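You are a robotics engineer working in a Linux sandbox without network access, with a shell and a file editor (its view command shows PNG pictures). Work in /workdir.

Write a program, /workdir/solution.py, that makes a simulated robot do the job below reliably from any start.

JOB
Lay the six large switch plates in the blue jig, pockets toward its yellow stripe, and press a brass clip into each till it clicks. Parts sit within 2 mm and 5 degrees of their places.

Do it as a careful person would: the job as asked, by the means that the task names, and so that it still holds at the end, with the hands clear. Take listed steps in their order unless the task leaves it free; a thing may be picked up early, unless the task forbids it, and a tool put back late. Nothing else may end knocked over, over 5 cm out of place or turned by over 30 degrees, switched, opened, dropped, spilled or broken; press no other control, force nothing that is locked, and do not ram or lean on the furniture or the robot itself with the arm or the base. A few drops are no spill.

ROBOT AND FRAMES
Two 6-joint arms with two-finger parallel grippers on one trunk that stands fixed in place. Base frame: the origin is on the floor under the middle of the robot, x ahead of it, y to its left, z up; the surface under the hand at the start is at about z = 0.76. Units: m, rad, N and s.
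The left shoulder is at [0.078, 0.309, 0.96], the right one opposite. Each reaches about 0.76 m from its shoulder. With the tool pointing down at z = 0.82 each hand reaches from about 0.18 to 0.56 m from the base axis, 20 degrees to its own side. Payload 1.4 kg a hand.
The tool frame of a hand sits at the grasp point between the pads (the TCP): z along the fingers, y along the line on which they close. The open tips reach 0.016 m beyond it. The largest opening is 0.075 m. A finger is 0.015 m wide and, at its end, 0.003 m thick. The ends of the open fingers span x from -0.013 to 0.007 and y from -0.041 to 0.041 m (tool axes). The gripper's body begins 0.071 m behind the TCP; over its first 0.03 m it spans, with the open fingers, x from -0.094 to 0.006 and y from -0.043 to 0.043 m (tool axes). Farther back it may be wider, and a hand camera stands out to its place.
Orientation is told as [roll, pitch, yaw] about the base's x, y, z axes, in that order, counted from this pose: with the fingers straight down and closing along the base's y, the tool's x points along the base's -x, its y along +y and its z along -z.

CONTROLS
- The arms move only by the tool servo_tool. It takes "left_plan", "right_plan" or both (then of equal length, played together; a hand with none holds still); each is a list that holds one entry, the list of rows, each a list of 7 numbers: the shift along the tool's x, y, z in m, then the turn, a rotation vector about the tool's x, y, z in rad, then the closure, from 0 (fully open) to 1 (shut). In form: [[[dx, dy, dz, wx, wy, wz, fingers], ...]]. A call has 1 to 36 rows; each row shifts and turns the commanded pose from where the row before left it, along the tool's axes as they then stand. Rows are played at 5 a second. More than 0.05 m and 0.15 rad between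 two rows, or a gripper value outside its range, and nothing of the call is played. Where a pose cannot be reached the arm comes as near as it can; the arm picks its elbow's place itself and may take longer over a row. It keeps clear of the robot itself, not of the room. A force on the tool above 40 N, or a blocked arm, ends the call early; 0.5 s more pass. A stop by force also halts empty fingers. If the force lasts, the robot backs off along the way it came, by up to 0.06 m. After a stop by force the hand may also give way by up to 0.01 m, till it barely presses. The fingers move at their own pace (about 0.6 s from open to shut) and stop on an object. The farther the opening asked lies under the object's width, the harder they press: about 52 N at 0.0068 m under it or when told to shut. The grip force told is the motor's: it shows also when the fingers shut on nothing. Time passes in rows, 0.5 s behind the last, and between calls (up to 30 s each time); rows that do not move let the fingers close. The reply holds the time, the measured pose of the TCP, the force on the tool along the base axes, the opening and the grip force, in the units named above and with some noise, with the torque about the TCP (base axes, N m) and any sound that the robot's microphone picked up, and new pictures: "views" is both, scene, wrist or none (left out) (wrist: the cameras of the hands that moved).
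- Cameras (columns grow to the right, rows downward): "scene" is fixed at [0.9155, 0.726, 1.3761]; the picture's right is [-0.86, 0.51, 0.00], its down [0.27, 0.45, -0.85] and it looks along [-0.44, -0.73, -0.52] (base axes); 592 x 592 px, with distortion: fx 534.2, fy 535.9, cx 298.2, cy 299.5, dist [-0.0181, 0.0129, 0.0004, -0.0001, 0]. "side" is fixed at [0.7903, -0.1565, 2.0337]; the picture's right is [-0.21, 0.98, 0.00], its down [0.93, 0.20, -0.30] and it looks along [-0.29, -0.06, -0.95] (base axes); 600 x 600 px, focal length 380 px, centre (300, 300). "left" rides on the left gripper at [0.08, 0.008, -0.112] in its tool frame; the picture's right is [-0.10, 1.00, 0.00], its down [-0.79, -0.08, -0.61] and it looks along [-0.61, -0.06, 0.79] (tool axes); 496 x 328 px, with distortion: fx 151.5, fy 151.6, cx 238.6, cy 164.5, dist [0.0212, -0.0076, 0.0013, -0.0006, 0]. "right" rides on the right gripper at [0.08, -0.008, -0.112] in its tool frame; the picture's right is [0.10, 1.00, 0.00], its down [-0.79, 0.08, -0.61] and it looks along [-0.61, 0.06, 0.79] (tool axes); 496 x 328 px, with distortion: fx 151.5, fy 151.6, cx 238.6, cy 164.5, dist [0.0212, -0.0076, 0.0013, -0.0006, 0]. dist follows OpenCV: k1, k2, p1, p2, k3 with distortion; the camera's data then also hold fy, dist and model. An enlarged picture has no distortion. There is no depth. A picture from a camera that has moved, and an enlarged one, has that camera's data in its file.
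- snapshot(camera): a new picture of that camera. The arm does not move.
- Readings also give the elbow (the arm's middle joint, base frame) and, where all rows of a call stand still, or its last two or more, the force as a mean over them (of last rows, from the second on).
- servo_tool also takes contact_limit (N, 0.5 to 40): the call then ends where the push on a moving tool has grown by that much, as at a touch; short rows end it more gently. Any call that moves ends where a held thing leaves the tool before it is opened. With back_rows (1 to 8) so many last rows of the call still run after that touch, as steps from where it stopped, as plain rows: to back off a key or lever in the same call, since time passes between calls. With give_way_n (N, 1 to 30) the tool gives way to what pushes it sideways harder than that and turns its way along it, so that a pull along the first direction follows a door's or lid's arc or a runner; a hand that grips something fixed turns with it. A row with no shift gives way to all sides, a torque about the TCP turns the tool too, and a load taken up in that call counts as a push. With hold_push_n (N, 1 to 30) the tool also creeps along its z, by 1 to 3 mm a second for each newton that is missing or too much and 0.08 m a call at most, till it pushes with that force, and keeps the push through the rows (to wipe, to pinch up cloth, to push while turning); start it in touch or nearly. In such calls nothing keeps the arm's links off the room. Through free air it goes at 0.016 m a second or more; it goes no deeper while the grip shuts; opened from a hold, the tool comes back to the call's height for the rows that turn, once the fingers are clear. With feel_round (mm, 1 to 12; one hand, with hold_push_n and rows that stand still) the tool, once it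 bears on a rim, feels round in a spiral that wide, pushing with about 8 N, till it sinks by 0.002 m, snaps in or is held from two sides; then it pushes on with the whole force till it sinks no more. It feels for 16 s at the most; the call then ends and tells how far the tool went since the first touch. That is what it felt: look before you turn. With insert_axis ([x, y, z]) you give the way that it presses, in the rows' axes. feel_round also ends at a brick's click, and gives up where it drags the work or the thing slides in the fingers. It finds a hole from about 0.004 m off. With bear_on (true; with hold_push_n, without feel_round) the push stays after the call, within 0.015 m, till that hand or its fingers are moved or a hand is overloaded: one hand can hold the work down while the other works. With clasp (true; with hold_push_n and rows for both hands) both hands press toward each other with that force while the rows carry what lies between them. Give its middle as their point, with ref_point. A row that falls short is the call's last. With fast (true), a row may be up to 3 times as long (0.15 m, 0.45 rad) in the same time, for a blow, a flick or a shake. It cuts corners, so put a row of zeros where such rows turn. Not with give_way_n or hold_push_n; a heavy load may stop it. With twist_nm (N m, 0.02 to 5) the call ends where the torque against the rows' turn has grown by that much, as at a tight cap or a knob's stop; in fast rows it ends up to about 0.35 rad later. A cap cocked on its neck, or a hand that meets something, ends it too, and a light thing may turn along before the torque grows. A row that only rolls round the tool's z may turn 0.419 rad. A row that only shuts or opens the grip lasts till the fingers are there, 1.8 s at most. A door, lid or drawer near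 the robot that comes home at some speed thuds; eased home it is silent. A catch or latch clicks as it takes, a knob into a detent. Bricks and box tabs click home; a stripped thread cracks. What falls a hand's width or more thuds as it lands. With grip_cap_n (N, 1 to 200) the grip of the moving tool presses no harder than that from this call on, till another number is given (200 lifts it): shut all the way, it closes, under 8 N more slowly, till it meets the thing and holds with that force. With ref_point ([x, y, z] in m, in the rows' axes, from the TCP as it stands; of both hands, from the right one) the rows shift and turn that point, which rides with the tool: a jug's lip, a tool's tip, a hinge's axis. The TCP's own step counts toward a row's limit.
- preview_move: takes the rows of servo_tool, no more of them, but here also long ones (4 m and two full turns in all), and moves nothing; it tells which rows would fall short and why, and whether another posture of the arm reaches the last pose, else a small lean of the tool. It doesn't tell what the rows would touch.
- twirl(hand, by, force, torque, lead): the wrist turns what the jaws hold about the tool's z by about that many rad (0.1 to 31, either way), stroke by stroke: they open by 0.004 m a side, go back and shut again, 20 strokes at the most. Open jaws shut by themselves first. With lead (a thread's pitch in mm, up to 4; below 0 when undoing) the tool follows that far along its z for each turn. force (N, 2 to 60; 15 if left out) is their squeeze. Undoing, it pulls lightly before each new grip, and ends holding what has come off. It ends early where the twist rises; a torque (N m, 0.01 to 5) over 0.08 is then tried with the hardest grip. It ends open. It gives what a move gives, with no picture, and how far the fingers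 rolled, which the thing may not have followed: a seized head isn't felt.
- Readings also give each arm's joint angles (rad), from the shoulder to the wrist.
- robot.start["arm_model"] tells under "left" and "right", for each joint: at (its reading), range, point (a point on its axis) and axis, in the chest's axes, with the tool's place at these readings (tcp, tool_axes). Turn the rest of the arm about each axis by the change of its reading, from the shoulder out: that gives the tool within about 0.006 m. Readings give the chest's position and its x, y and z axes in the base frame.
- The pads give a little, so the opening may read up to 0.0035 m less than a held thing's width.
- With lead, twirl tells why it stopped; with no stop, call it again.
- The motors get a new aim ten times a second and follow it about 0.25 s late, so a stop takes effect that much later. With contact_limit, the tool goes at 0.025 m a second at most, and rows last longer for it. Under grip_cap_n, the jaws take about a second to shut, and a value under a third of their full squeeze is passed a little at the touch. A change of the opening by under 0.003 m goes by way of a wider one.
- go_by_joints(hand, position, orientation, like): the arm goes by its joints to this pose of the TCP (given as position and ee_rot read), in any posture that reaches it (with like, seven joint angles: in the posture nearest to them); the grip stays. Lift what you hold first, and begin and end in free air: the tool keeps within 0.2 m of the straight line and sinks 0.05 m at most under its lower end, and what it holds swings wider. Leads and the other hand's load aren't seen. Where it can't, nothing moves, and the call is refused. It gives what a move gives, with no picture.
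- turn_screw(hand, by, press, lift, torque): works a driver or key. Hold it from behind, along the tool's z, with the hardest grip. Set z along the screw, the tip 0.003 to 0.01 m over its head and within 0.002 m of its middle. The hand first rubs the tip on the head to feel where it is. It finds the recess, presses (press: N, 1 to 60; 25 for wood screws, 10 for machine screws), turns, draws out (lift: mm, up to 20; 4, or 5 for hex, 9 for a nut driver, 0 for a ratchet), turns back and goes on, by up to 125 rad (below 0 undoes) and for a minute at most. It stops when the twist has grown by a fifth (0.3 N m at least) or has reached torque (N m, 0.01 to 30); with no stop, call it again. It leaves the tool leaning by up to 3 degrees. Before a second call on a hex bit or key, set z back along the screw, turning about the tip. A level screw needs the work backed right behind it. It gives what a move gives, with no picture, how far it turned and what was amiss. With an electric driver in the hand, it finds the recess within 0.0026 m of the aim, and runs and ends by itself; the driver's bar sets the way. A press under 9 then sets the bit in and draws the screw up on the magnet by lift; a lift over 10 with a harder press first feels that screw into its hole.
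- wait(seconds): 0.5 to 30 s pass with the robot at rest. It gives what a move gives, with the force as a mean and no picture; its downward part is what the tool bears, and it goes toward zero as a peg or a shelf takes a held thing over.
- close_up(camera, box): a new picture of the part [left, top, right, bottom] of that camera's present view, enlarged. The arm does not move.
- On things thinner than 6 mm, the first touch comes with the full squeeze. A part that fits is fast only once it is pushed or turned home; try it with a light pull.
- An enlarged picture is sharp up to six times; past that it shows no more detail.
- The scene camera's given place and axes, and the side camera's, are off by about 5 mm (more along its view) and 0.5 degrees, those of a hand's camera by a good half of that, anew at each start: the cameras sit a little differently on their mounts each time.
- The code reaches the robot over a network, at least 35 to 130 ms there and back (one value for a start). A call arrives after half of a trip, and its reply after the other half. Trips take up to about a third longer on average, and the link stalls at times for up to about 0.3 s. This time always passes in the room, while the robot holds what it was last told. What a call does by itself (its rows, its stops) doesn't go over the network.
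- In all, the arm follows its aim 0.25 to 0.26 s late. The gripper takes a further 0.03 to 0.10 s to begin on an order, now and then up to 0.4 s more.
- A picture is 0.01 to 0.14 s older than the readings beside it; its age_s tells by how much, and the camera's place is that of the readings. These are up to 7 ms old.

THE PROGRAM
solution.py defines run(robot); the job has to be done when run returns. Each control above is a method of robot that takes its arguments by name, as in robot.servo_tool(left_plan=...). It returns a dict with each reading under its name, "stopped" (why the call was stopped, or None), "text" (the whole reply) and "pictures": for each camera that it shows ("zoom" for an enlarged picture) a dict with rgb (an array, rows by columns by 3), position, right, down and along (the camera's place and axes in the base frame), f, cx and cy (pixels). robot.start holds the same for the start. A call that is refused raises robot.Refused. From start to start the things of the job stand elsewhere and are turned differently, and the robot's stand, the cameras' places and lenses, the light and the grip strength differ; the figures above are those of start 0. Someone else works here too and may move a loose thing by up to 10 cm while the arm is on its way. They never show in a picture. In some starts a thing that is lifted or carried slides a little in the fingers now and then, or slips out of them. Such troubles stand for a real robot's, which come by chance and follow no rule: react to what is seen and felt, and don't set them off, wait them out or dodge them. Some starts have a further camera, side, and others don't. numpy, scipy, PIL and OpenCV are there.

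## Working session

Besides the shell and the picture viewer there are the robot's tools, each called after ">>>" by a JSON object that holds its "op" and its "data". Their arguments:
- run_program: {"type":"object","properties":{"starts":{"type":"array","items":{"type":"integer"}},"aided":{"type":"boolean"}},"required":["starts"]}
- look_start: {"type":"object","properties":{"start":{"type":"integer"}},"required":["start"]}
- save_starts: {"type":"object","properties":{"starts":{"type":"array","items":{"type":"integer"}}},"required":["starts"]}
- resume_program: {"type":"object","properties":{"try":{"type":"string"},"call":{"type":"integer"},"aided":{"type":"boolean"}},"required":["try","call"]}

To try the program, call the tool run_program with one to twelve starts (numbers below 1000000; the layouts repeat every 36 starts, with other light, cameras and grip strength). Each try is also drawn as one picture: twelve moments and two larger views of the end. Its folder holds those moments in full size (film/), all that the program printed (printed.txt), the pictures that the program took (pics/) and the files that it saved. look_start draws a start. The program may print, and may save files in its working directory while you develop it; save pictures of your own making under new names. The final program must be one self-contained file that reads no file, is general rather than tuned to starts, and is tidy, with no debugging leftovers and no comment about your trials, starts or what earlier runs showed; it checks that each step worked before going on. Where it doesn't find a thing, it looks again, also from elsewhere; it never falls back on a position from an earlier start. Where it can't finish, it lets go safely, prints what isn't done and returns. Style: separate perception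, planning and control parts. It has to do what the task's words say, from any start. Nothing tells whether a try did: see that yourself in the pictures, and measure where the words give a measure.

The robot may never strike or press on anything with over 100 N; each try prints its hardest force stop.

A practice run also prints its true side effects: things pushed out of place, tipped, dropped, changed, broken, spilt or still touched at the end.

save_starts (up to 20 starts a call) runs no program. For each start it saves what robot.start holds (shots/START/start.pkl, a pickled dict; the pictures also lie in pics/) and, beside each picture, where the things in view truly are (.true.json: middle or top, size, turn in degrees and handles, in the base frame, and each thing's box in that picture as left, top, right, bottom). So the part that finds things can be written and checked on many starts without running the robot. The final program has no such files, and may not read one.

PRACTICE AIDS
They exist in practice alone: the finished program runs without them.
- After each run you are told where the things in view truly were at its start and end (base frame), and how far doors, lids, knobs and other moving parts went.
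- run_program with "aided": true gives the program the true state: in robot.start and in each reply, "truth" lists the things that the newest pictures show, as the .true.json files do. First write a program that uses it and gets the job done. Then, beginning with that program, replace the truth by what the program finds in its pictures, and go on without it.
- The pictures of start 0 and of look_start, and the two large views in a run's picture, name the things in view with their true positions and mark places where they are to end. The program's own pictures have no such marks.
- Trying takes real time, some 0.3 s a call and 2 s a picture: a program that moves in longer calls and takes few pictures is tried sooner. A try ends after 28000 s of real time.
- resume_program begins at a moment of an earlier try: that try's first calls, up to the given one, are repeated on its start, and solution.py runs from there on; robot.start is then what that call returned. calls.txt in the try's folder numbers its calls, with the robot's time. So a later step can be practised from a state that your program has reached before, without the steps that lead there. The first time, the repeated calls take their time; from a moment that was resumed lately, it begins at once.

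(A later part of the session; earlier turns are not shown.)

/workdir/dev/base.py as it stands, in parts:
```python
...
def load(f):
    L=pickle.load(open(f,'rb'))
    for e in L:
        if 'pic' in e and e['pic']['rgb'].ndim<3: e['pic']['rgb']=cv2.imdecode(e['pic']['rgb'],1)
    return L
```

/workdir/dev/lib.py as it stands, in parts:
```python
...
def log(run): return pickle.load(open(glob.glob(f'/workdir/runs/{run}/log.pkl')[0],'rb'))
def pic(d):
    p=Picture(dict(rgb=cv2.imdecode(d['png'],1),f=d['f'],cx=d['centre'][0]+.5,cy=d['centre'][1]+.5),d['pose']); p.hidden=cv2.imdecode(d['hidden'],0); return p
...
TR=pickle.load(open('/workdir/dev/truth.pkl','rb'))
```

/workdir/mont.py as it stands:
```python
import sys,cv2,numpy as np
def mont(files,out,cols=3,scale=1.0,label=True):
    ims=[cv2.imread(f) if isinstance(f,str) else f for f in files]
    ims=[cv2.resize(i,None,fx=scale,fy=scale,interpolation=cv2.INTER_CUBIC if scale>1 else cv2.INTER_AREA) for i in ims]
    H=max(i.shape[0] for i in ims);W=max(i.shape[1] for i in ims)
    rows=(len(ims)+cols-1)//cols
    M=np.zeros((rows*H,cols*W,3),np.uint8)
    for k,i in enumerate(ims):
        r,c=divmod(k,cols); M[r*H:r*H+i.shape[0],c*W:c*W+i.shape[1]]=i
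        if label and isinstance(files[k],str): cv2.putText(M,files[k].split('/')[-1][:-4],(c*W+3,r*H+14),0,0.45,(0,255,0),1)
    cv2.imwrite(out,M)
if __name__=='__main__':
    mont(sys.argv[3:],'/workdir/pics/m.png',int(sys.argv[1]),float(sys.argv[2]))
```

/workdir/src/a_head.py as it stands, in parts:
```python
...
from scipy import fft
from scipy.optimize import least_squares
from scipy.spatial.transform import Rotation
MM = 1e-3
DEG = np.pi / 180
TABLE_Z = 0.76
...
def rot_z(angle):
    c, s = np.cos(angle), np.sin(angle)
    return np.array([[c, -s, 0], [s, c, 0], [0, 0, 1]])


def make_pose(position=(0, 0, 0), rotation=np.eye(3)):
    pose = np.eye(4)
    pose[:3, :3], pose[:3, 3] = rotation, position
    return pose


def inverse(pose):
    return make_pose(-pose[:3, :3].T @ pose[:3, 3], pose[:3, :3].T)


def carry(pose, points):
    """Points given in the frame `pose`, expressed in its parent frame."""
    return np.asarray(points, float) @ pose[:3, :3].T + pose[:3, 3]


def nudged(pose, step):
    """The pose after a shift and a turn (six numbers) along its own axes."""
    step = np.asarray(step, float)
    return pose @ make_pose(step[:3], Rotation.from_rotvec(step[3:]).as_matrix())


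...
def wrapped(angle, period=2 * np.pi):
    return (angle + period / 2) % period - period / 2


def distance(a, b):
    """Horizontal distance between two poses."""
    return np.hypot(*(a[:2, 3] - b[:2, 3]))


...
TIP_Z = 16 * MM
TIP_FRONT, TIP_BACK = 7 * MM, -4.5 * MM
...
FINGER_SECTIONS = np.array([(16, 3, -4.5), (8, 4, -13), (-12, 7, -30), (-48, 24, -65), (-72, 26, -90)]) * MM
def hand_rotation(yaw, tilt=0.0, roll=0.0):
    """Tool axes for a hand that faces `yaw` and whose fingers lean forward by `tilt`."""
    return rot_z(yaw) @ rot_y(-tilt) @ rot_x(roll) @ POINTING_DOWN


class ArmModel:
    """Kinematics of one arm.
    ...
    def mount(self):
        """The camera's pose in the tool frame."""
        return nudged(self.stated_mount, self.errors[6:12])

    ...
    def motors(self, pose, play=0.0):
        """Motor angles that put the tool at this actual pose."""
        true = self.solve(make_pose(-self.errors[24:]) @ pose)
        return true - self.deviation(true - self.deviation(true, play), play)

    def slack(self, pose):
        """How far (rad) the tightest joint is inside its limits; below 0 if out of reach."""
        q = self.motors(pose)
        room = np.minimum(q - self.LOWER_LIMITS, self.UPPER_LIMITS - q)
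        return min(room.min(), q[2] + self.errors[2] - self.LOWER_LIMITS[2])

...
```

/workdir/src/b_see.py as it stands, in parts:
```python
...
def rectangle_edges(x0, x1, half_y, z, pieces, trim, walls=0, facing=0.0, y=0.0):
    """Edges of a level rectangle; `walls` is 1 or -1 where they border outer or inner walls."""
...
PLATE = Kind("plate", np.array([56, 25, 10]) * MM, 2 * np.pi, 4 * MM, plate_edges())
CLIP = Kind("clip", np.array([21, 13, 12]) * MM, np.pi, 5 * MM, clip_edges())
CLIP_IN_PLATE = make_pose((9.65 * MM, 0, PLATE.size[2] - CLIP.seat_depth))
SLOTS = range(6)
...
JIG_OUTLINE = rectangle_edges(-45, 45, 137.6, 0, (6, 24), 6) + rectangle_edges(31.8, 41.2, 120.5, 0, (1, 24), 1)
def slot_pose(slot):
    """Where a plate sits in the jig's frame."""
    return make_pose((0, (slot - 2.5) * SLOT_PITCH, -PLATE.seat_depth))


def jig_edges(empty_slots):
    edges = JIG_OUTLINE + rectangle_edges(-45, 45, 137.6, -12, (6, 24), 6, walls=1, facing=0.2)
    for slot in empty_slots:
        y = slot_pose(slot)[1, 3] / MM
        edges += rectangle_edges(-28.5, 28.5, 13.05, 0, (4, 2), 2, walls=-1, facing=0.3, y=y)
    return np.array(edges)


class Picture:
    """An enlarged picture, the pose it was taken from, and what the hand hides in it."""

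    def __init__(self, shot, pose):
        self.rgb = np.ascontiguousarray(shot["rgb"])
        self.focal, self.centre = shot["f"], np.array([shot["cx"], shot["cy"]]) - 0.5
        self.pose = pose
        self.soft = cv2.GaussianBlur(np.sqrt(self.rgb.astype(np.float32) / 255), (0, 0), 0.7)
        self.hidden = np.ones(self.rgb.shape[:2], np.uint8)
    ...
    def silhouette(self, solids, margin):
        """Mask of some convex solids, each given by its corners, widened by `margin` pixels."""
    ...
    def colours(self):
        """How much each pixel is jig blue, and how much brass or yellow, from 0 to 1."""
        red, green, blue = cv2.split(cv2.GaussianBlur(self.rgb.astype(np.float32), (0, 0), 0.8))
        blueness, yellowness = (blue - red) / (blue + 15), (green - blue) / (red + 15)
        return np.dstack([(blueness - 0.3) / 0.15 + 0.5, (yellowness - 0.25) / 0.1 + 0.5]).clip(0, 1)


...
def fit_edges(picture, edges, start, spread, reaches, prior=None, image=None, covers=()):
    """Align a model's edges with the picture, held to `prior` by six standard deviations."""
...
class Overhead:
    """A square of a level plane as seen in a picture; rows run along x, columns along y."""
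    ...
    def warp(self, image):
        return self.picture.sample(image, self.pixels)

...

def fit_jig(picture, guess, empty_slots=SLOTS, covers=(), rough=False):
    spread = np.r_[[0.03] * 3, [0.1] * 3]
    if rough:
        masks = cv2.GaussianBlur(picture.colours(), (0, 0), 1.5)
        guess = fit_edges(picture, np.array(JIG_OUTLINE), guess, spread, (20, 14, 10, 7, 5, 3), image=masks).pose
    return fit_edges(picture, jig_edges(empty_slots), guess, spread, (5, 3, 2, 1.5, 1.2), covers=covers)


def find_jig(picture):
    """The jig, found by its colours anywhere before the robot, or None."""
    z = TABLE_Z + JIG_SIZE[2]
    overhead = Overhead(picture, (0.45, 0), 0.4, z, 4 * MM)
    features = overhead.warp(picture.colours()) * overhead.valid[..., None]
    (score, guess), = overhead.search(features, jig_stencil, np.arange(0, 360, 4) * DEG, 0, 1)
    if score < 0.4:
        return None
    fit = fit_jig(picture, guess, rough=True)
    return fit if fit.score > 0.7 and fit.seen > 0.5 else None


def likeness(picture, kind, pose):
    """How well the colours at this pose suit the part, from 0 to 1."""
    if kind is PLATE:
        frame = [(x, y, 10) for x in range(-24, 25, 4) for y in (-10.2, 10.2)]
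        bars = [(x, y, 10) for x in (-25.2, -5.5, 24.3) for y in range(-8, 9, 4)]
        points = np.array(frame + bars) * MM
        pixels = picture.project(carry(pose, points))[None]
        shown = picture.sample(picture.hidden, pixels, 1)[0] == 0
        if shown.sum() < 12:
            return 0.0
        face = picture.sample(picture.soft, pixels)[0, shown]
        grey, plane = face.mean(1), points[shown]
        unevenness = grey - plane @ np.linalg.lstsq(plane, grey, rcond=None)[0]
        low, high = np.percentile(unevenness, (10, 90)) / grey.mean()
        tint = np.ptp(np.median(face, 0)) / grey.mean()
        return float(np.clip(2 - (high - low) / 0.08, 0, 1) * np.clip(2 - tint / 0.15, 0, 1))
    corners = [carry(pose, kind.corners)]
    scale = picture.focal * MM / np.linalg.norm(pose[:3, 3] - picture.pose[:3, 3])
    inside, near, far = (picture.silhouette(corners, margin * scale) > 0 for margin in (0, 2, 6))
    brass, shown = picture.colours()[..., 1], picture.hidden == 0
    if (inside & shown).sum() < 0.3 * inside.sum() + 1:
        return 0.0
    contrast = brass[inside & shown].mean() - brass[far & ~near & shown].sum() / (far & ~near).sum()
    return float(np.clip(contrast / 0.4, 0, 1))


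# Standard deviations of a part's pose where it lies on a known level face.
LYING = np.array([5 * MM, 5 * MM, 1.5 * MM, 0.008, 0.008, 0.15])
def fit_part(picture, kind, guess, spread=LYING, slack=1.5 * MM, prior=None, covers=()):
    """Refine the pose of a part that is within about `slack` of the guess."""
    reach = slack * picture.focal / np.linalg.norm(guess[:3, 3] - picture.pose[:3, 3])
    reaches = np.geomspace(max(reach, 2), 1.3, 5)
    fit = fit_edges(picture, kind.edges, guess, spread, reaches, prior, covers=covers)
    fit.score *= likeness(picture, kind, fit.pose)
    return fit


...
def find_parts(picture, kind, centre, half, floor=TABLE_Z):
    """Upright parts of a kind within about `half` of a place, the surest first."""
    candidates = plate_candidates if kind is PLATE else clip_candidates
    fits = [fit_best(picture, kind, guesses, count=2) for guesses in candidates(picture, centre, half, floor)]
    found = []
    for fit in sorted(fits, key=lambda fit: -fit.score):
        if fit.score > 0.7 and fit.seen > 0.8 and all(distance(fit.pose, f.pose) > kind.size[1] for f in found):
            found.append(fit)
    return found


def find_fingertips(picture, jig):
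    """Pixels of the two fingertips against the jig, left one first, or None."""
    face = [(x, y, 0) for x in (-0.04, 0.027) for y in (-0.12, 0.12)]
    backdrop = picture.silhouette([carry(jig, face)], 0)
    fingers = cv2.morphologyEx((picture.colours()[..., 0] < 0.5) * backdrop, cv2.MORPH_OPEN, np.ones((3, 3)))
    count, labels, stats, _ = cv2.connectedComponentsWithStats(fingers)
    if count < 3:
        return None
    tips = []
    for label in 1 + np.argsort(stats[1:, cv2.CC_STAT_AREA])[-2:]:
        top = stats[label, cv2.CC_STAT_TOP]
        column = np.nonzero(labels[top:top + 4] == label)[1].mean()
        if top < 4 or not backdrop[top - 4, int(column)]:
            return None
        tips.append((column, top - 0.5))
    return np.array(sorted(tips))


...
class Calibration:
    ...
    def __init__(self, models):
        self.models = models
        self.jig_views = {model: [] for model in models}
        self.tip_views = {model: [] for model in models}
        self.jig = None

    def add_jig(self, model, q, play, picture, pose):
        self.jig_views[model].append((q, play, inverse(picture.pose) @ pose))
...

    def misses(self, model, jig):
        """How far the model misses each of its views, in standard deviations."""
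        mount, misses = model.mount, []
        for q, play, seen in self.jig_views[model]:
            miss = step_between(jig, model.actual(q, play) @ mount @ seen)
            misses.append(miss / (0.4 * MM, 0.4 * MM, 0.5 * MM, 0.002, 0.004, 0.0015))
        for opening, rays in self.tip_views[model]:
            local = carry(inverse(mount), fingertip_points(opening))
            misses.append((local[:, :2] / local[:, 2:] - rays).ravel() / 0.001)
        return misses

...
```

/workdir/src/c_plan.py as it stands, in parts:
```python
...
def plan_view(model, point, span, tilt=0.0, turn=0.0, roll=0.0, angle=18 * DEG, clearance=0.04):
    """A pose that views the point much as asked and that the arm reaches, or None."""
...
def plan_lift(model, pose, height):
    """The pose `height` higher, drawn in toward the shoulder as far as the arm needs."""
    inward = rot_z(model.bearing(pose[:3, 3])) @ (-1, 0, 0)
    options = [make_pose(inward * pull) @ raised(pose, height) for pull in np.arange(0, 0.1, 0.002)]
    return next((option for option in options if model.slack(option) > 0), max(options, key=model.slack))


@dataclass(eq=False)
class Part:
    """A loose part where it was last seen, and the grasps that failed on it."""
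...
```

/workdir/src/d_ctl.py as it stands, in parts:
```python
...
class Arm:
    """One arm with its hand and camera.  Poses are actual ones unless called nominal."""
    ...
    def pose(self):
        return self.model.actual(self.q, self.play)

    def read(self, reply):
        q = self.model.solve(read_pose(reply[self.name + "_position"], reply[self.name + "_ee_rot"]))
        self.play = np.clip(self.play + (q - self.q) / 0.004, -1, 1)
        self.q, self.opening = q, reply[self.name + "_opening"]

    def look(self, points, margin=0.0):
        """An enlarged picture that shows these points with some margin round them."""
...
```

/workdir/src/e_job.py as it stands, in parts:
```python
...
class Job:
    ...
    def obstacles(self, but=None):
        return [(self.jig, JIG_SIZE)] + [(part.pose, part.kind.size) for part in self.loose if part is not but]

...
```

```bash
cd /workdir && python3 - <<'E'
s=open('src/b_see.py').read()
# likeness -> brassiness, only for the search
old=s[s.index("def likeness(picture, kind, pose):"):s.index("# Standard deviations of a part's pose")]
new='''def brassiness(picture, pose):
    """How well a clip at this pose stands out in brass against what is round it, from 0 to 1."""
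    corners = [carry(pose, CLIP.corners)]
    scale = picture.focal * MM / np.linalg.norm(pose[:3, 3] - picture.pose[:3, 3])
    inside, near, far = (picture.silhouette(corners, margin * scale) > 0 for margin in (0, 2, 6))
    brass, shown = picture.colours()[..., 1], picture.hidden == 0
    if (inside & shown).sum() < 0.3 * inside.sum() + 1:
        return 0.0
    contrast = brass[inside & shown].mean() - brass[far & ~near & shown].sum() / (far & ~near).sum()
    return float(np.clip(contrast / 0.4, 0, 1))


'''
s=s.replace(old,new)
s=s.replace('''    fit = fit_edges(picture, kind.edges, guess, spread, reaches, prior, covers=covers)
    fit.score *= likeness(picture, kind, fit.pose)
    return fit
''','''    return fit_edges(picture, kind.edges, guess, spread, reaches, prior, covers=covers)
''')
s=s.replace('''    found = []
    for fit in sorted(fits''','''    for fit in fits:
        fit.score *= brassiness(picture, fit.pose) if kind is CLIP else 1
    found = []
    for fit in sorted(fits''')
old=s[s.index("def jig_edges(empty_slots):"):s.index("class Picture:")]
new='''def seat_pose(kind, slot):
    """Where a part of either kind belongs in the jig's frame."""
    return slot_pose(slot) if kind is PLATE else slot_pose(slot) @ CLIP_IN_PLATE


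def jig_edges(filled=()):
    """Edges of the jig, with those of plates in the slots that are filled."""
    edges = JIG_OUTLINE + rectangle_edges(-45, 45, 137.6, -12, (6, 24), 6, walls=1, facing=0.2)
    for slot in SLOTS:
        y = slot_pose(slot)[1, 3] / MM
        if slot in filled:
            edges += rectangle_edges(-28, 28, 12.5, 6, (4, 2), 2, y=y)
        else:
            edges += rectangle_edges(-28.5, 28.5, 13.05, 0, (4, 2), 2, walls=-1, facing=0.3, y=y)
    return np.array(edges)


'''
s=s.replace(old,new)
old=s[s.index("def fit_jig(picture"):s.index("def find_jig(picture)")]
new='''def fit_jig(picture, guess):
    """The empty jig, which may be some centimetres from the guess."""
    spread = np.r_[[0.03] * 3, [0.1] * 3]
    masks = cv2.GaussianBlur(picture.colours(), (0, 0), 1.5)
    guess = fit_edges(picture, np.array(JIG_OUTLINE), guess, spread, (20, 14, 10, 7, 5, 3), image=masks).pose
    return fit_edges(picture, jig_edges(), guess, spread, (5, 3, 2, 1.5, 1.2))


def track_jig(picture, guess, filled, covers=()):
    """The jig in a close view, where it is within a few millimetres of the guess."""
    reach = 2 * MM * picture.focal / np.linalg.norm(picture.pose[2, 3] - guess[2, 3])
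    return fit_edges(picture, jig_edges(filled), guess, [1.5 * MM] * 3 + [0.005] * 3,
                     np.geomspace(max(reach, 2), 1.3, 5), covers=covers)


'''
s=s.replace(old,new).replace("fit_jig(picture, guess, rough=True)","fit_jig(picture, guess)")
s=s.replace('''        self.jig = None

    def add_jig''','''        self.touch_views = {model: [] for model in models}
        self.jig = None

    def add_jig''')
s=s.replace('''    def misses(self, model, jig):''','''    def add_touch(self, model, picture, pose):
        """Note a view of the jig taken while the fingertips rest on it."""
        self.touch_views[model].append(inverse(pose) @ picture.pose)

    def misses(self, model, jig):''')
s=s.replace('''        for opening, rays in self.tip_views[model]:''','''        for camera in self.touch_views[model]:
            misses.append(carry(camera @ inverse(mount), [(0, 0, TIP_Z)])[:, 2] / (0.2 * MM))
        for opening, rays in self.tip_views[model]:''')
s=s.replace('''def find_fingertips(picture, jig):''','''class Clutter:
    """A map of where the table has looked plain, apart from the parts found on it."""

    CENTRE, HALF, CELL = np.array([0.45, 0.0]), 0.55, 2 * MM

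    def __init__(self):
        self.level = np.ones((2 * int(self.HALF / self.CELL) + 1,) * 2, np.float32)

    def add(self, picture, solids):
        overhead = Overhead(picture, self.CENTRE, self.HALF, TABLE_Z, self.CELL)
        image = cv2.GaussianBlur(picture.soft, (0, 0), 1.0)
        contrast = np.abs(cv2.Laplacian(image, -1, ksize=5)).max(2) * (picture.silhouette(solids, 10) == 0)
        level = overhead.warp(cv2.dilate(contrast, np.ones((3, 3))))
        near = np.linalg.norm(overhead.points - picture.pose[:3, 3], axis=2) < 0.45
        self.level = np.where(overhead.valid & near, np.minimum(self.level, level), self.level)

    def at(self, points):
        """The share of some points of the table that did not look plain."""
        cells = np.round((points[:, :2] - self.CENTRE) / self.CELL).astype(int) + len(self.level) // 2
        return (self.level[tuple(cells.clip(0, len(self.level) - 1).T)] > 0.5).mean()


def find_fingertips(picture, jig):''')
open('src/b_see.py','w').write(s)
E
cat > /tmp/cl.py <<'E'
exec(open('/workdir/dev/lib.py').read())
ims=[]
for run in ['010_start8','010_start22','010_start35']:
    L=log(run); C=Clutter()
    for e in L:
        if e['tag']=='survey':
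            p=pic(e['picture'])
            C.add(p,[])
    im=np.dstack([(C.level.clip(0,1)*255).astype(np.uint8)]*3); im[C.level>0.5]=(0,0,200)
    ims.append(im[130:460])
mont(ims,'pics/m.png',2,1.3)
E
python3 /tmp/cl.py
```

```text
(no output)
```

View /workdir/pics/m.png

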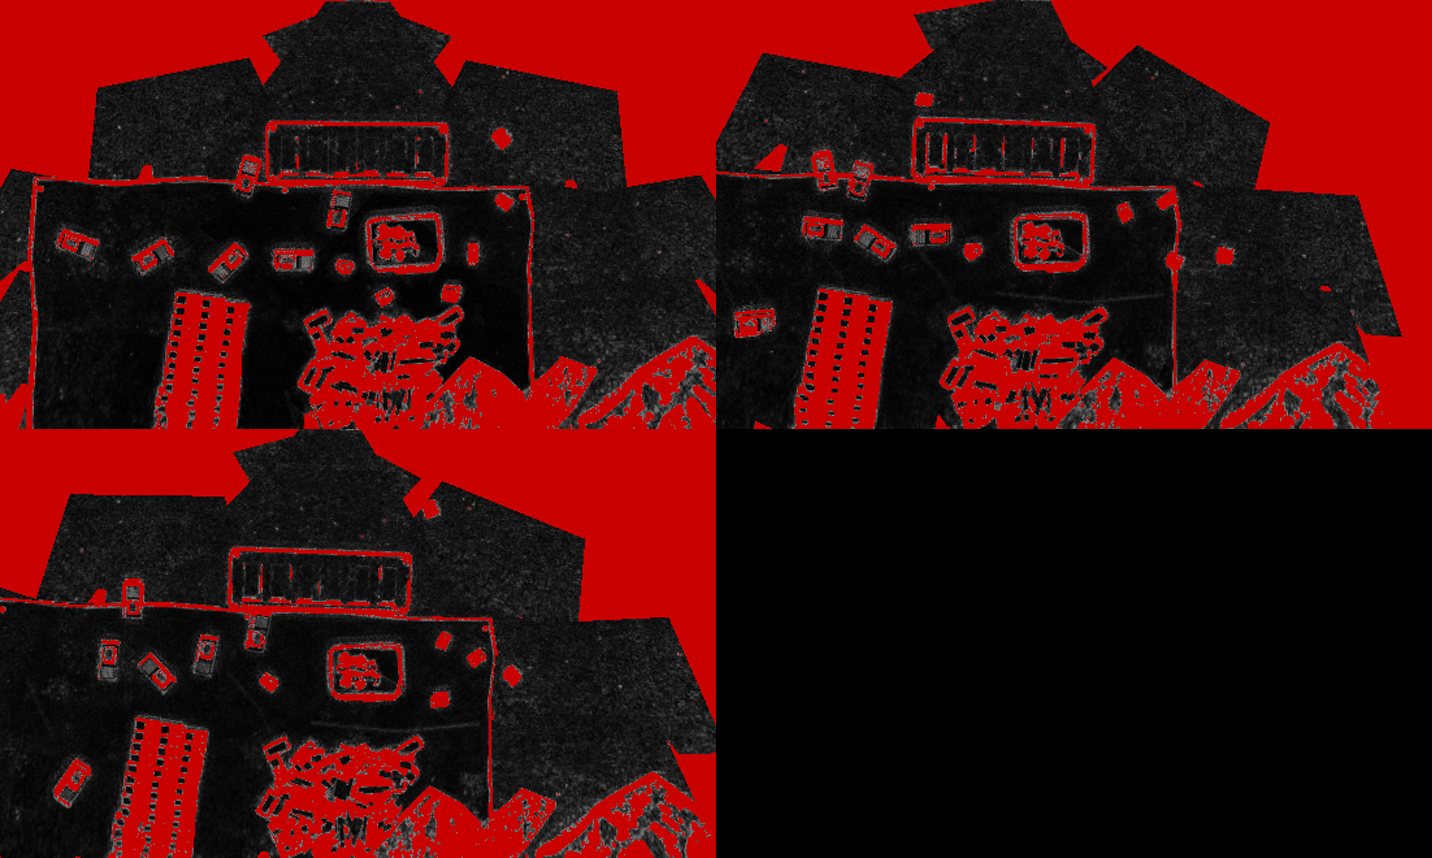

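```bash
cd /workdir && python3 - <<'E'
s=open('src/c_plan.py').read()
head=s[:s.index("@dataclass(eq=False)\nclass Part:")]
rest='''def survey_points(model, shift=0.0):
    """Places on the table that together cover one arm's reach; `shift` moves them between those."""
    rings = ((0.31, (-45, 0, 42)), (0.46, (42, 14, -14, -42)), (0.62, (-30, -10, 10, 30)))
    return [model.base * (1, 1, 0) + rot_z(-model.side * (bearing + 10 * shift) * DEG) @ (out + 0.05 * shift, 0, TABLE_Z)
            for out, bearings in rings for bearing in bearings]


@dataclass(eq=False)
class Part:
    """A loose part where it was last seen, and the grasps that failed on it."""
    kind: Kind
    pose: np.ndarray
    failed: list = field(default_factory=list)


class Obstacles:
    """Boxes to keep clear of, each given by the pose of its foot and its size."""

    def __init__(self, boxes):
        self.frames = np.array([inverse(pose @ make_pose((0, 0, size[2] / 2))) for pose, size in boxes])
        self.halves = np.array([size / 2 for _, size in boxes])

    def room(self, points):
        """Least distance of some points from the boxes; below 0 inside one."""
        local = np.einsum("bij,pj->pbi", self.frames[:, :3, :3], points) + self.frames[:, :3, 3]
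        return (np.abs(local) - self.halves).max(2).min()


@dataclass
class Grasp:
    """A way to hold a part: the hand faces `quarter` right angles from the part's x axis."""
    kind: Kind
    quarter: int
    tilt: float
    ahead: float = 0.0
    gap: float = 5 * MM

    @property
    def width(self):
        return self.kind.size[1 - self.quarter % 2]

    @property
    def hold(self):
        """The tool's pose in the part's frame, with the fingertips clear of the seat's rim."""
        upright = 1 - self.tilt / (45 * DEG)
        height = 3.5 * MM + upright * (self.kind.seat_depth - 2.5 * MM)
        corner = rot_z(self.quarter * np.pi / 2) @ (self.ahead - upright * TIP_FRONT, 0, height)
        rotation = hand_rotation(self.quarter * np.pi / 2, self.tilt)
        return make_pose(corner - rotation @ (TIP_FRONT, 0, TIP_Z), rotation)

    @property
    def outline(self):
        """Points on the opened fingers and under the camera, in the tool frame."""
        fingers = [(x, side * (self.width / 2 + y), z) for z, thickness, back in FINGER_SECTIONS[:3]
                   for x in np.linspace(back, TIP_FRONT, 4) for y in (0, self.gap + thickness) for side in (-1, 1)]
        return np.array(fingers + [(0.095, y, -0.098) for y in (-0.025, 0, 0.025)])


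@dataclass
class Move:
    """One arm takes a part to a goal: its seat in a slot or, with no slot, a spot on the table."""
    cost: float
    model: ArmModel
    part: Part
    grasp: Grasp
    goal: np.ndarray
    slot: int = None


HOVER = 0.018
TILTS = np.arange(0, 49, 3) * DEG
SEATING_TILTS = TILTS[:6]


def backed_off(tool, length):
    return nudged(tool, (0, 0, -length, 0, 0, 0))


def clear_of_trunk(model, tool):
    return all(x > 0.16 for x in carry(tool, [model.mount[:3, 3], ArmModel.TOOL])[:, 0])


def reaches(model, tool, slack=0.02):
    return model.slack(tool) > slack and model.slack(backed_off(tool, HOVER)) > 0 and clear_of_trunk(model, tool)


def tilt_cost(tilt):
    return (tilt / 0.3) ** 2 + 0.5 * (tilt > 0)


def plan_grasps(model, part, obstacles):
    """The grasps that an arm can make on a part, each with its cost, the cheapest first."""
    options = []
    if np.hypot(*(part.pose[:2, 3] - model.base[:2])) > 0.8:
        return options
    for quarter, shift in itertools.product(range(4), (0, -1, 1, -2, 2)):
        for tilt in TILTS:
            grasp = Grasp(part.kind, quarter, tilt, shift * part.kind.size[quarter % 2] / 7)
            tool = part.pose @ grasp.hold
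            if reaches(model, tool):
                for grasp.gap in (5 * MM, 3.5 * MM, 2.5 * MM):
                    lack = max(2 * MM - obstacles.room(carry(tool, grasp.outline)), 0)
                    if not lack:
                        break
                cost = tilt_cost(tilt) + 0.8 * abs(shift) + 0.5 * (quarter % 2) + (5 * MM - grasp.gap) / (2 * MM)
                options.append((cost + lack / (0.3 * MM) + 3 * part.failed.count((model.side, quarter)), grasp))
                if tilt >= SEATING_TILTS[-1]:
                    break
    return sorted(options, key=lambda option: option[0])


def seat_choices(kind, jig, slot):
    """The poses in which a part is right in this slot."""
    seat = jig @ seat_pose(kind, slot)
    return [seat @ make_pose(rotation=rot_z(turn)) for turn in np.arange(0, 6, kind.period)]


def plan_seating(model, part, grasps, jig, slot):
    """The cheapest move that takes a part straight to a slot, or None."""
    seats = seat_choices(part.kind, jig, slot)
    for cost, grasp in grasps:
        for seat in seats:
            if grasp.tilt <= SEATING_TILTS[-1] and reaches(model, seat @ grasp.hold, 0.06):
                return Move(cost, model, part, grasp, seat, slot)
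    return None


def free_spots(kind, obstacles, clutter):
    """Places on the table where a part can be put down and taken up again at any angle."""
    radius = np.hypot(*kind.size[:2]) / 2 + 0.02
    disc = np.array([(x, y, 0) for x, y in itertools.product(np.linspace(-radius, radius, 17), repeat=2)
                     if np.hypot(x, y) <= radius])
    grid = itertools.product(np.arange(0.26, 0.6, 0.02), np.arange(-0.5, 0.51, 0.02), [TABLE_Z])
    return [spot for spot in np.array(list(grid)) if clutter.at(spot + disc) < 0.012 and obstacles.room(spot + disc) > 0]


def plan_staging(model, part, grasps, spots, next_holds, toward):
    """A move to a free spot from where one of the next holds, each an arm and a hold, can take over."""
    spots = sorted(spots, key=lambda spot: np.linalg.norm(spot - part.pose[:3, 3]) + np.linalg.norm(spot - toward))
    tried = set()
    for cost, grasp in grasps:
        if grasp.quarter in tried or cost > grasps[0][0] + 3:
            continue
        tried.add(grasp.quarter)
        hold = grasp.hold
        for spot, turn in itertools.product(spots, np.array([0, 30, -30, 60, -60, 90, -90]) * DEG):
            goal = make_pose(spot, rot_z(model.bearing(spot) + turn - grasp.quarter * np.pi / 2))
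            if (reaches(model, goal @ hold, 0.1) and any(reaches(other, goal @ then, 0.15) for other, then in next_holds)
                    and all(model.slack(tool) > -0.01 and clear_of_trunk(model, tool)
                            for tool in plan_carry(model, part.pose @ hold, goal @ hold, 0.028))):
                return Move(cost, model, part, grasp, goal)
    return None


def plan_move(models, grasps, slots, jig, spots):
    """The next move, given for each part the grasps of each arm; None if no part can be moved."""
    parts = [part for part in grasps if any(grasps[part].values())]
    if not parts:
        return None
    kind = parts[0].kind
    seating_holds = {slot: [] for slot in slots}
    for slot, model, quarter in itertools.product(slots, models, range(4)):
        holds = (Grasp(kind, quarter, tilt).hold for tilt in SEATING_TILTS[:4])
        seating_holds[slot] += itertools.islice(((model, hold) for hold in holds if any(
            reaches(model, seat @ hold, 0.1) for seat in seat_choices(kind, jig, slot))), 1)

    direct, costs = {}, np.zeros((len(parts), len(slots)))
    for (i, part), (j, slot) in itertools.product(enumerate(parts), enumerate(slots)):
        moves = filter(None, (plan_seating(model, part, grasps[part][model], jig, slot) for model in models))
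        direct[i, j] = min(moves, key=lambda move: move.cost, default=None)
        takers = [model for model, _ in seating_holds[slot]]
        staged = min(options[0][0] + (6 if model in takers else 7 + 4 * options[0][1].tilt)
                     for model, options in grasps[part].items() if options)
        if direct[i, j] and direct[i, j].cost > staged:
            direct[i, j] = None
        costs[i, j] = (direct[i, j].cost if direct[i, j] else staged) + distance(part.pose, jig @ slot_pose(slot))

    upright_holds = [(model, Grasp(kind, quarter, 0).hold) for model in models for quarter in range(4)]
    for i, j in sorted(zip(*linear_sum_assignment(costs)), key=lambda pair: costs[pair]):
        if direct[i, j]:
            return direct[i, j]
        model, options = min(((m, o) for m, o in grasps[parts[i]].items() if o), key=lambda pair: pair[1][0][0])
        for next_holds in (seating_holds[slots[j]], upright_holds):
            move = plan_staging(model, parts[i], options, spots, next_holds, (jig @ slot_pose(slots[j]))[:3, 3])
            if move:
                return move
    return None


def squared(held, quarter):
    """A part's pose in the tool frame once the closing fingers have centred and squared it."""
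    across = held[:3, 1 - quarter % 2]
    turn = Rotation.from_rotvec(np.cross(across * np.sign(across[1]), (0, 1, 0))).as_matrix()
    return make_pose(held[:3, 3] * (1, 0, 1), turn @ held[:3, :3])


def plan_carry(model, start, goal, height):
    """Tool poses that lift a held part, take it across level, and end `height` over the goal."""
    turns = [model.motors(pose) for pose in (start, goal)]
    sweep = (turns[1] - turns[0]) @ (1, 0, 0, 0, 0, 1)
    sweep += wrapped(np.arctan2(*goal[1::-1, 1]) - np.arctan2(*start[1::-1, 1]) - sweep)
    unturned = make_pose(goal[:3, 3], rot_z(-sweep) @ goal[:3, :3])
    rest = Rotation.from_matrix(unturned[:3, :3] @ start[:3, :3].T).as_rotvec()
    count = int(max(distance(start, goal) / 0.022, abs(sweep) / 0.12)) + 1
    way = []
    for share in np.linspace(0, 1, count + 1):
        place = start[:3, 3] + share * (goal[:3, 3] - start[:3, 3])
        rotation = rot_z(share * sweep) @ Rotation.from_rotvec(share * rest).as_matrix() @ start[:3, :3]
        way.append(plan_lift(model, make_pose((*place[:2], goal[2, 3]), rotation), height))
    return way


def plan_insertions(model, kind, seat, held):
    """Ways to seat a held part, as lists of tool poses, the easiest for the arm first.

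    The arm is too coarse to hit the seat outright.  So one corner of the part dips
    into it, is drawn against both walls, and the part is then levelled there.
    """
    stages = np.array([(3.5, 3, 1), (3.5, -4, 1), (-4.5, -4, 1), (-4.5, -4.5, 0)])
    ways = []
    for signs in np.array(list(itertools.product((-1, 1), repeat=2))):
        corner = np.r_[signs * kind.size[:2] / 2, 0]
        dip = 2.6 * MM / kind.size[1::-1] * signs[::-1] * (-1, 1)
        way = []
        for inward, height, share in stages:
            pose = nudged(seat, (0, 0, 0, *dip * share, 0))
            aim = corner + np.r_[-signs * inward * MM, kind.seat_depth + height * MM]
            way.append(make_pose(carry(seat, aim) - carry(pose, corner)) @ pose @ inverse(held))
        if min(map(model.slack, way)) > 0:
            ways.append(way)
    return sorted(ways, key=lambda way: -model.motors(way[0])[2])
'''
open('src/c_plan.py','w').write(head+rest)
s=open('src/a_head.py').read()
s=s.replace("from scipy.optimize import least_squares","from scipy.optimize import least_squares, linear_sum_assignment")
open('src/a_head.py','w').write(s)
E
cat > /tmp/cov.py <<'E'
exec(open('/workdir/dev/lib.py').read())
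st=pickle.load(open('shots/0/start.pkl','rb'))
class R: start=st
arms=[Arm(R,'left'),Arm(R,'right')]
class Rob:
    def __init__(s,arm): s.a=arm
    def close_up(s,camera,box):
        k=496/(box[2]-box[0]); l=s.a.lens
        return {'pictures':{'zoom':dict(rgb=np.zeros((328,496,3),np.uint8),f=l['f']*k,cx=(l['cx']-box[0])*k,cy=(l['cy']-box[1])*k)}}
pics=[]
for a in arms:
    a.robot=Rob(a); a.mount_doubt=0.4e-3
    for pt in survey_points(a.model):
        v=plan_view(a.model,pt,0.30)
        if v is None: print('none',pt); continue
        a.q=a.model.motors(v); p=a.look([pt],0.09); pics.append((pt,p)); print(pt,'%.2f %.2f'%(np.linalg.norm(p.pose[:3,3]-pt),np.arccos(-v[2,2])),end=' | ')
print()
bad=0;cnt=[]
for s in range(36):
    for t in TR[s]:
        if 'large' in t['name'] or 'brass' in t['name']:
            k=PLATE if 'large' in t['name'] else CLIP; P=make_pose((*t['centre'][:2],0.76),rot_z(t['yaw']*DEG)); n=0
            for pt,p in pics:
                if abs(P[:2,3]-pt[:2]).max()<0.14:
                    m=p.silhouette([carry(P,k.corners)],2)>0
                    n+=bool(m.any() and not p.hidden[m].any())
            cnt.append(n)
            if n==0: print(s,k.name,P[:2,3])
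print(np.bincount(cnt))
E
python3 /tmp/cov.py
```

```text
[0.279 0.519 0.76 ] 0.30 0.00 | [0.37 0.3  0.76] 0.30 0.00 | [0.29  0.093 0.76 ] 0.30 0.00 | [ 0.402 -0.008  0.76 ] 0.30 0.09 | [0.506 0.189 0.76 ] 0.30 0.09 | [0.506 0.411 0.76 ] 0.30 0.09 | [0.402 0.608 0.76 ] 0.30 0.09 | [0.597 0.61  0.76 ] 0.30 0.44 | [0.671 0.408 0.76 ] 0.30 0.44 | [0.671 0.192 0.76 ] 0.30 0.44 | [ 0.597 -0.01   0.76 ] 0.30 0.44 | [ 0.279 -0.519  0.76 ] 0.30 0.00 | [ 0.37 -0.3   0.76] 0.30 0.00 | [ 0.29  -0.093  0.76 ] 0.30 0.00 | [0.402 0.008 0.76 ] 0.30 0.09 | [ 0.506 -0.189  0.76 ] 0.30 0.09 | [ 0.506 -0.411  0.76 ] 0.30 0.09 | [ 0.402 -0.608  0.76 ] 0.30 0.09 | [ 0.597 -0.61   0.76 ] 0.30 0.44 | [ 0.671 -0.408  0.76 ] 0.30 0.44 | [ 0.671 -0.192  0.76 ] 0.30 0.44 | [0.597 0.01  0.76 ] 0.30 0.44 | 
1 plate [ 0.436 -0.094]
1 plate [ 0.584 -0.235]
3 plate [ 0.599 -0.325]
3 clip [0.293 0.181]
4 plate [ 0.437 -0.223]
4 plate [ 0.604 -0.378]
6 plate [ 0.592 -0.335]
7 plate [ 0.491 -0.298]
8 plate [ 0.432 -0.168]
9 plate [ 0.429 -0.201]
9 plate [ 0.474 -0.085]
9 plate [ 0.462 -0.313]
9 clip [0.257 0.44 ]
9 clip [0.441 0.375]
10 plate [ 0.433 -0.387]
10 plate [ 0.544 -0.542]
10 plate [ 0.585 -0.468]
11 plate [ 0.436 -0.191]
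11 plate [ 0.621 -0.292]
11 clip [0.3   0.395]
11 clip [0.573 0.494]
12 plate [ 0.497 -0.047]
12 plate [ 0.437 -0.261]
12 clip [0.442 0.21 ]
13 plate [ 0.557 -0.239]
13 clip [0.597 0.217]
14 plate [ 0.441 -0.377]
15 plate [ 0.57  -0.245]
15 plate [ 0.587 -0.334]
16 clip [0.624 0.3  ]
17 plate [ 0.496 -0.064]
17 plate [ 0.432 -0.22 ]
17 plate [ 0.587 -0.379]
18 plate [ 0.439 -0.389]
18 plate [ 0.541 -0.299]
18 plate [ 0.459 -0.286]
18 plate [ 0.451 -0.498]
19 plate [ 0.433 -0.213]
19 plate [ 0.553 -0.51 ]
19 clip [0.455 0.256]
20 plate [ 0.459 -0.41 ]
21 plate [ 0.427 -0.231]
22 plate [ 0.446 -0.318]
22 plate [ 0.433 -0.373]
22 plate [ 0.541 -0.294]
23 plate [ 0.524 -0.292]
23 plate [ 0.437 -0.148]
23 plate [ 0.558 -0.22 ]
24 plate [ 0.615 -0.359]
24 plate [ 0.442 -0.292]
24 plate [ 0.479 -0.072]
25 plate [ 0.455 -0.238]
26 plate [ 0.486 -0.057]
26 plate [ 0.6   -0.455]
26 clip [0.45  0.357]
27 plate [ 0.436 -0.193]
27 plate [ 0.445 -0.415]
27 clip [0.296 0.2  ]
27 clip [0.434 0.361]
29 plate [0.53  0.011]
30 plate [ 0.441 -0.26 ]
30 clip [0.278 0.179]
31 plate [ 0.439 -0.219]
31 plate [ 0.463 -0.304]
31 plate [ 0.603 -0.311]
32 plate [ 0.429 -0.216]
32 plate [ 0.46  -0.089]
32 plate [0.519 0.02 ]
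32 plate [ 0.591 -0.237]
33 plate [ 0.438 -0.268]
33 plate [ 0.555 -0.461]
34 plate [ 0.523 -0.003]
34 clip [0.582 0.235]
35 plate [ 0.543 -0.294]
[ 74 312  45   1]
```

```bash
cd /workdir && python3 - <<'E'
s=open('src/c_plan.py').read()
old=s[s.index("    rings = ((0.31"):s.index("@dataclass(eq=False)\nclass Part:")]
new='''    rings = ((0.3, (-40, 0, 40)), (0.41, (42, 18, -6, -30)), (0.52, (-28, -8, 12, 32)), (0.64, (26, 10, -6, -22)))
    return [model.base * (1, 1, 0) + rot_z(-model.side * (bearing + 10 * shift) * DEG) @ (out + 0.05 * shift, 0, TABLE_Z)
            for out, bearings in rings for bearing in bearings]


'''
open('src/c_plan.py','w').write(s.replace(old,new))
E
sed -i 's/; print(pt,.*$//' /tmp/cov.py; python3 /tmp/cov.py
```

```text
2 plate [ 0.531 -0.236]
3 plate [ 0.519 -0.248]
21 plate [ 0.427 -0.231]
24 plate [ 0.521 -0.226]
26 plate [ 0.507 -0.192]
27 plate [ 0.514 -0.239]
27 clip [0.296 0.2  ]
35 plate [ 0.514 -0.221]
[  8 248 141  26   9]
```

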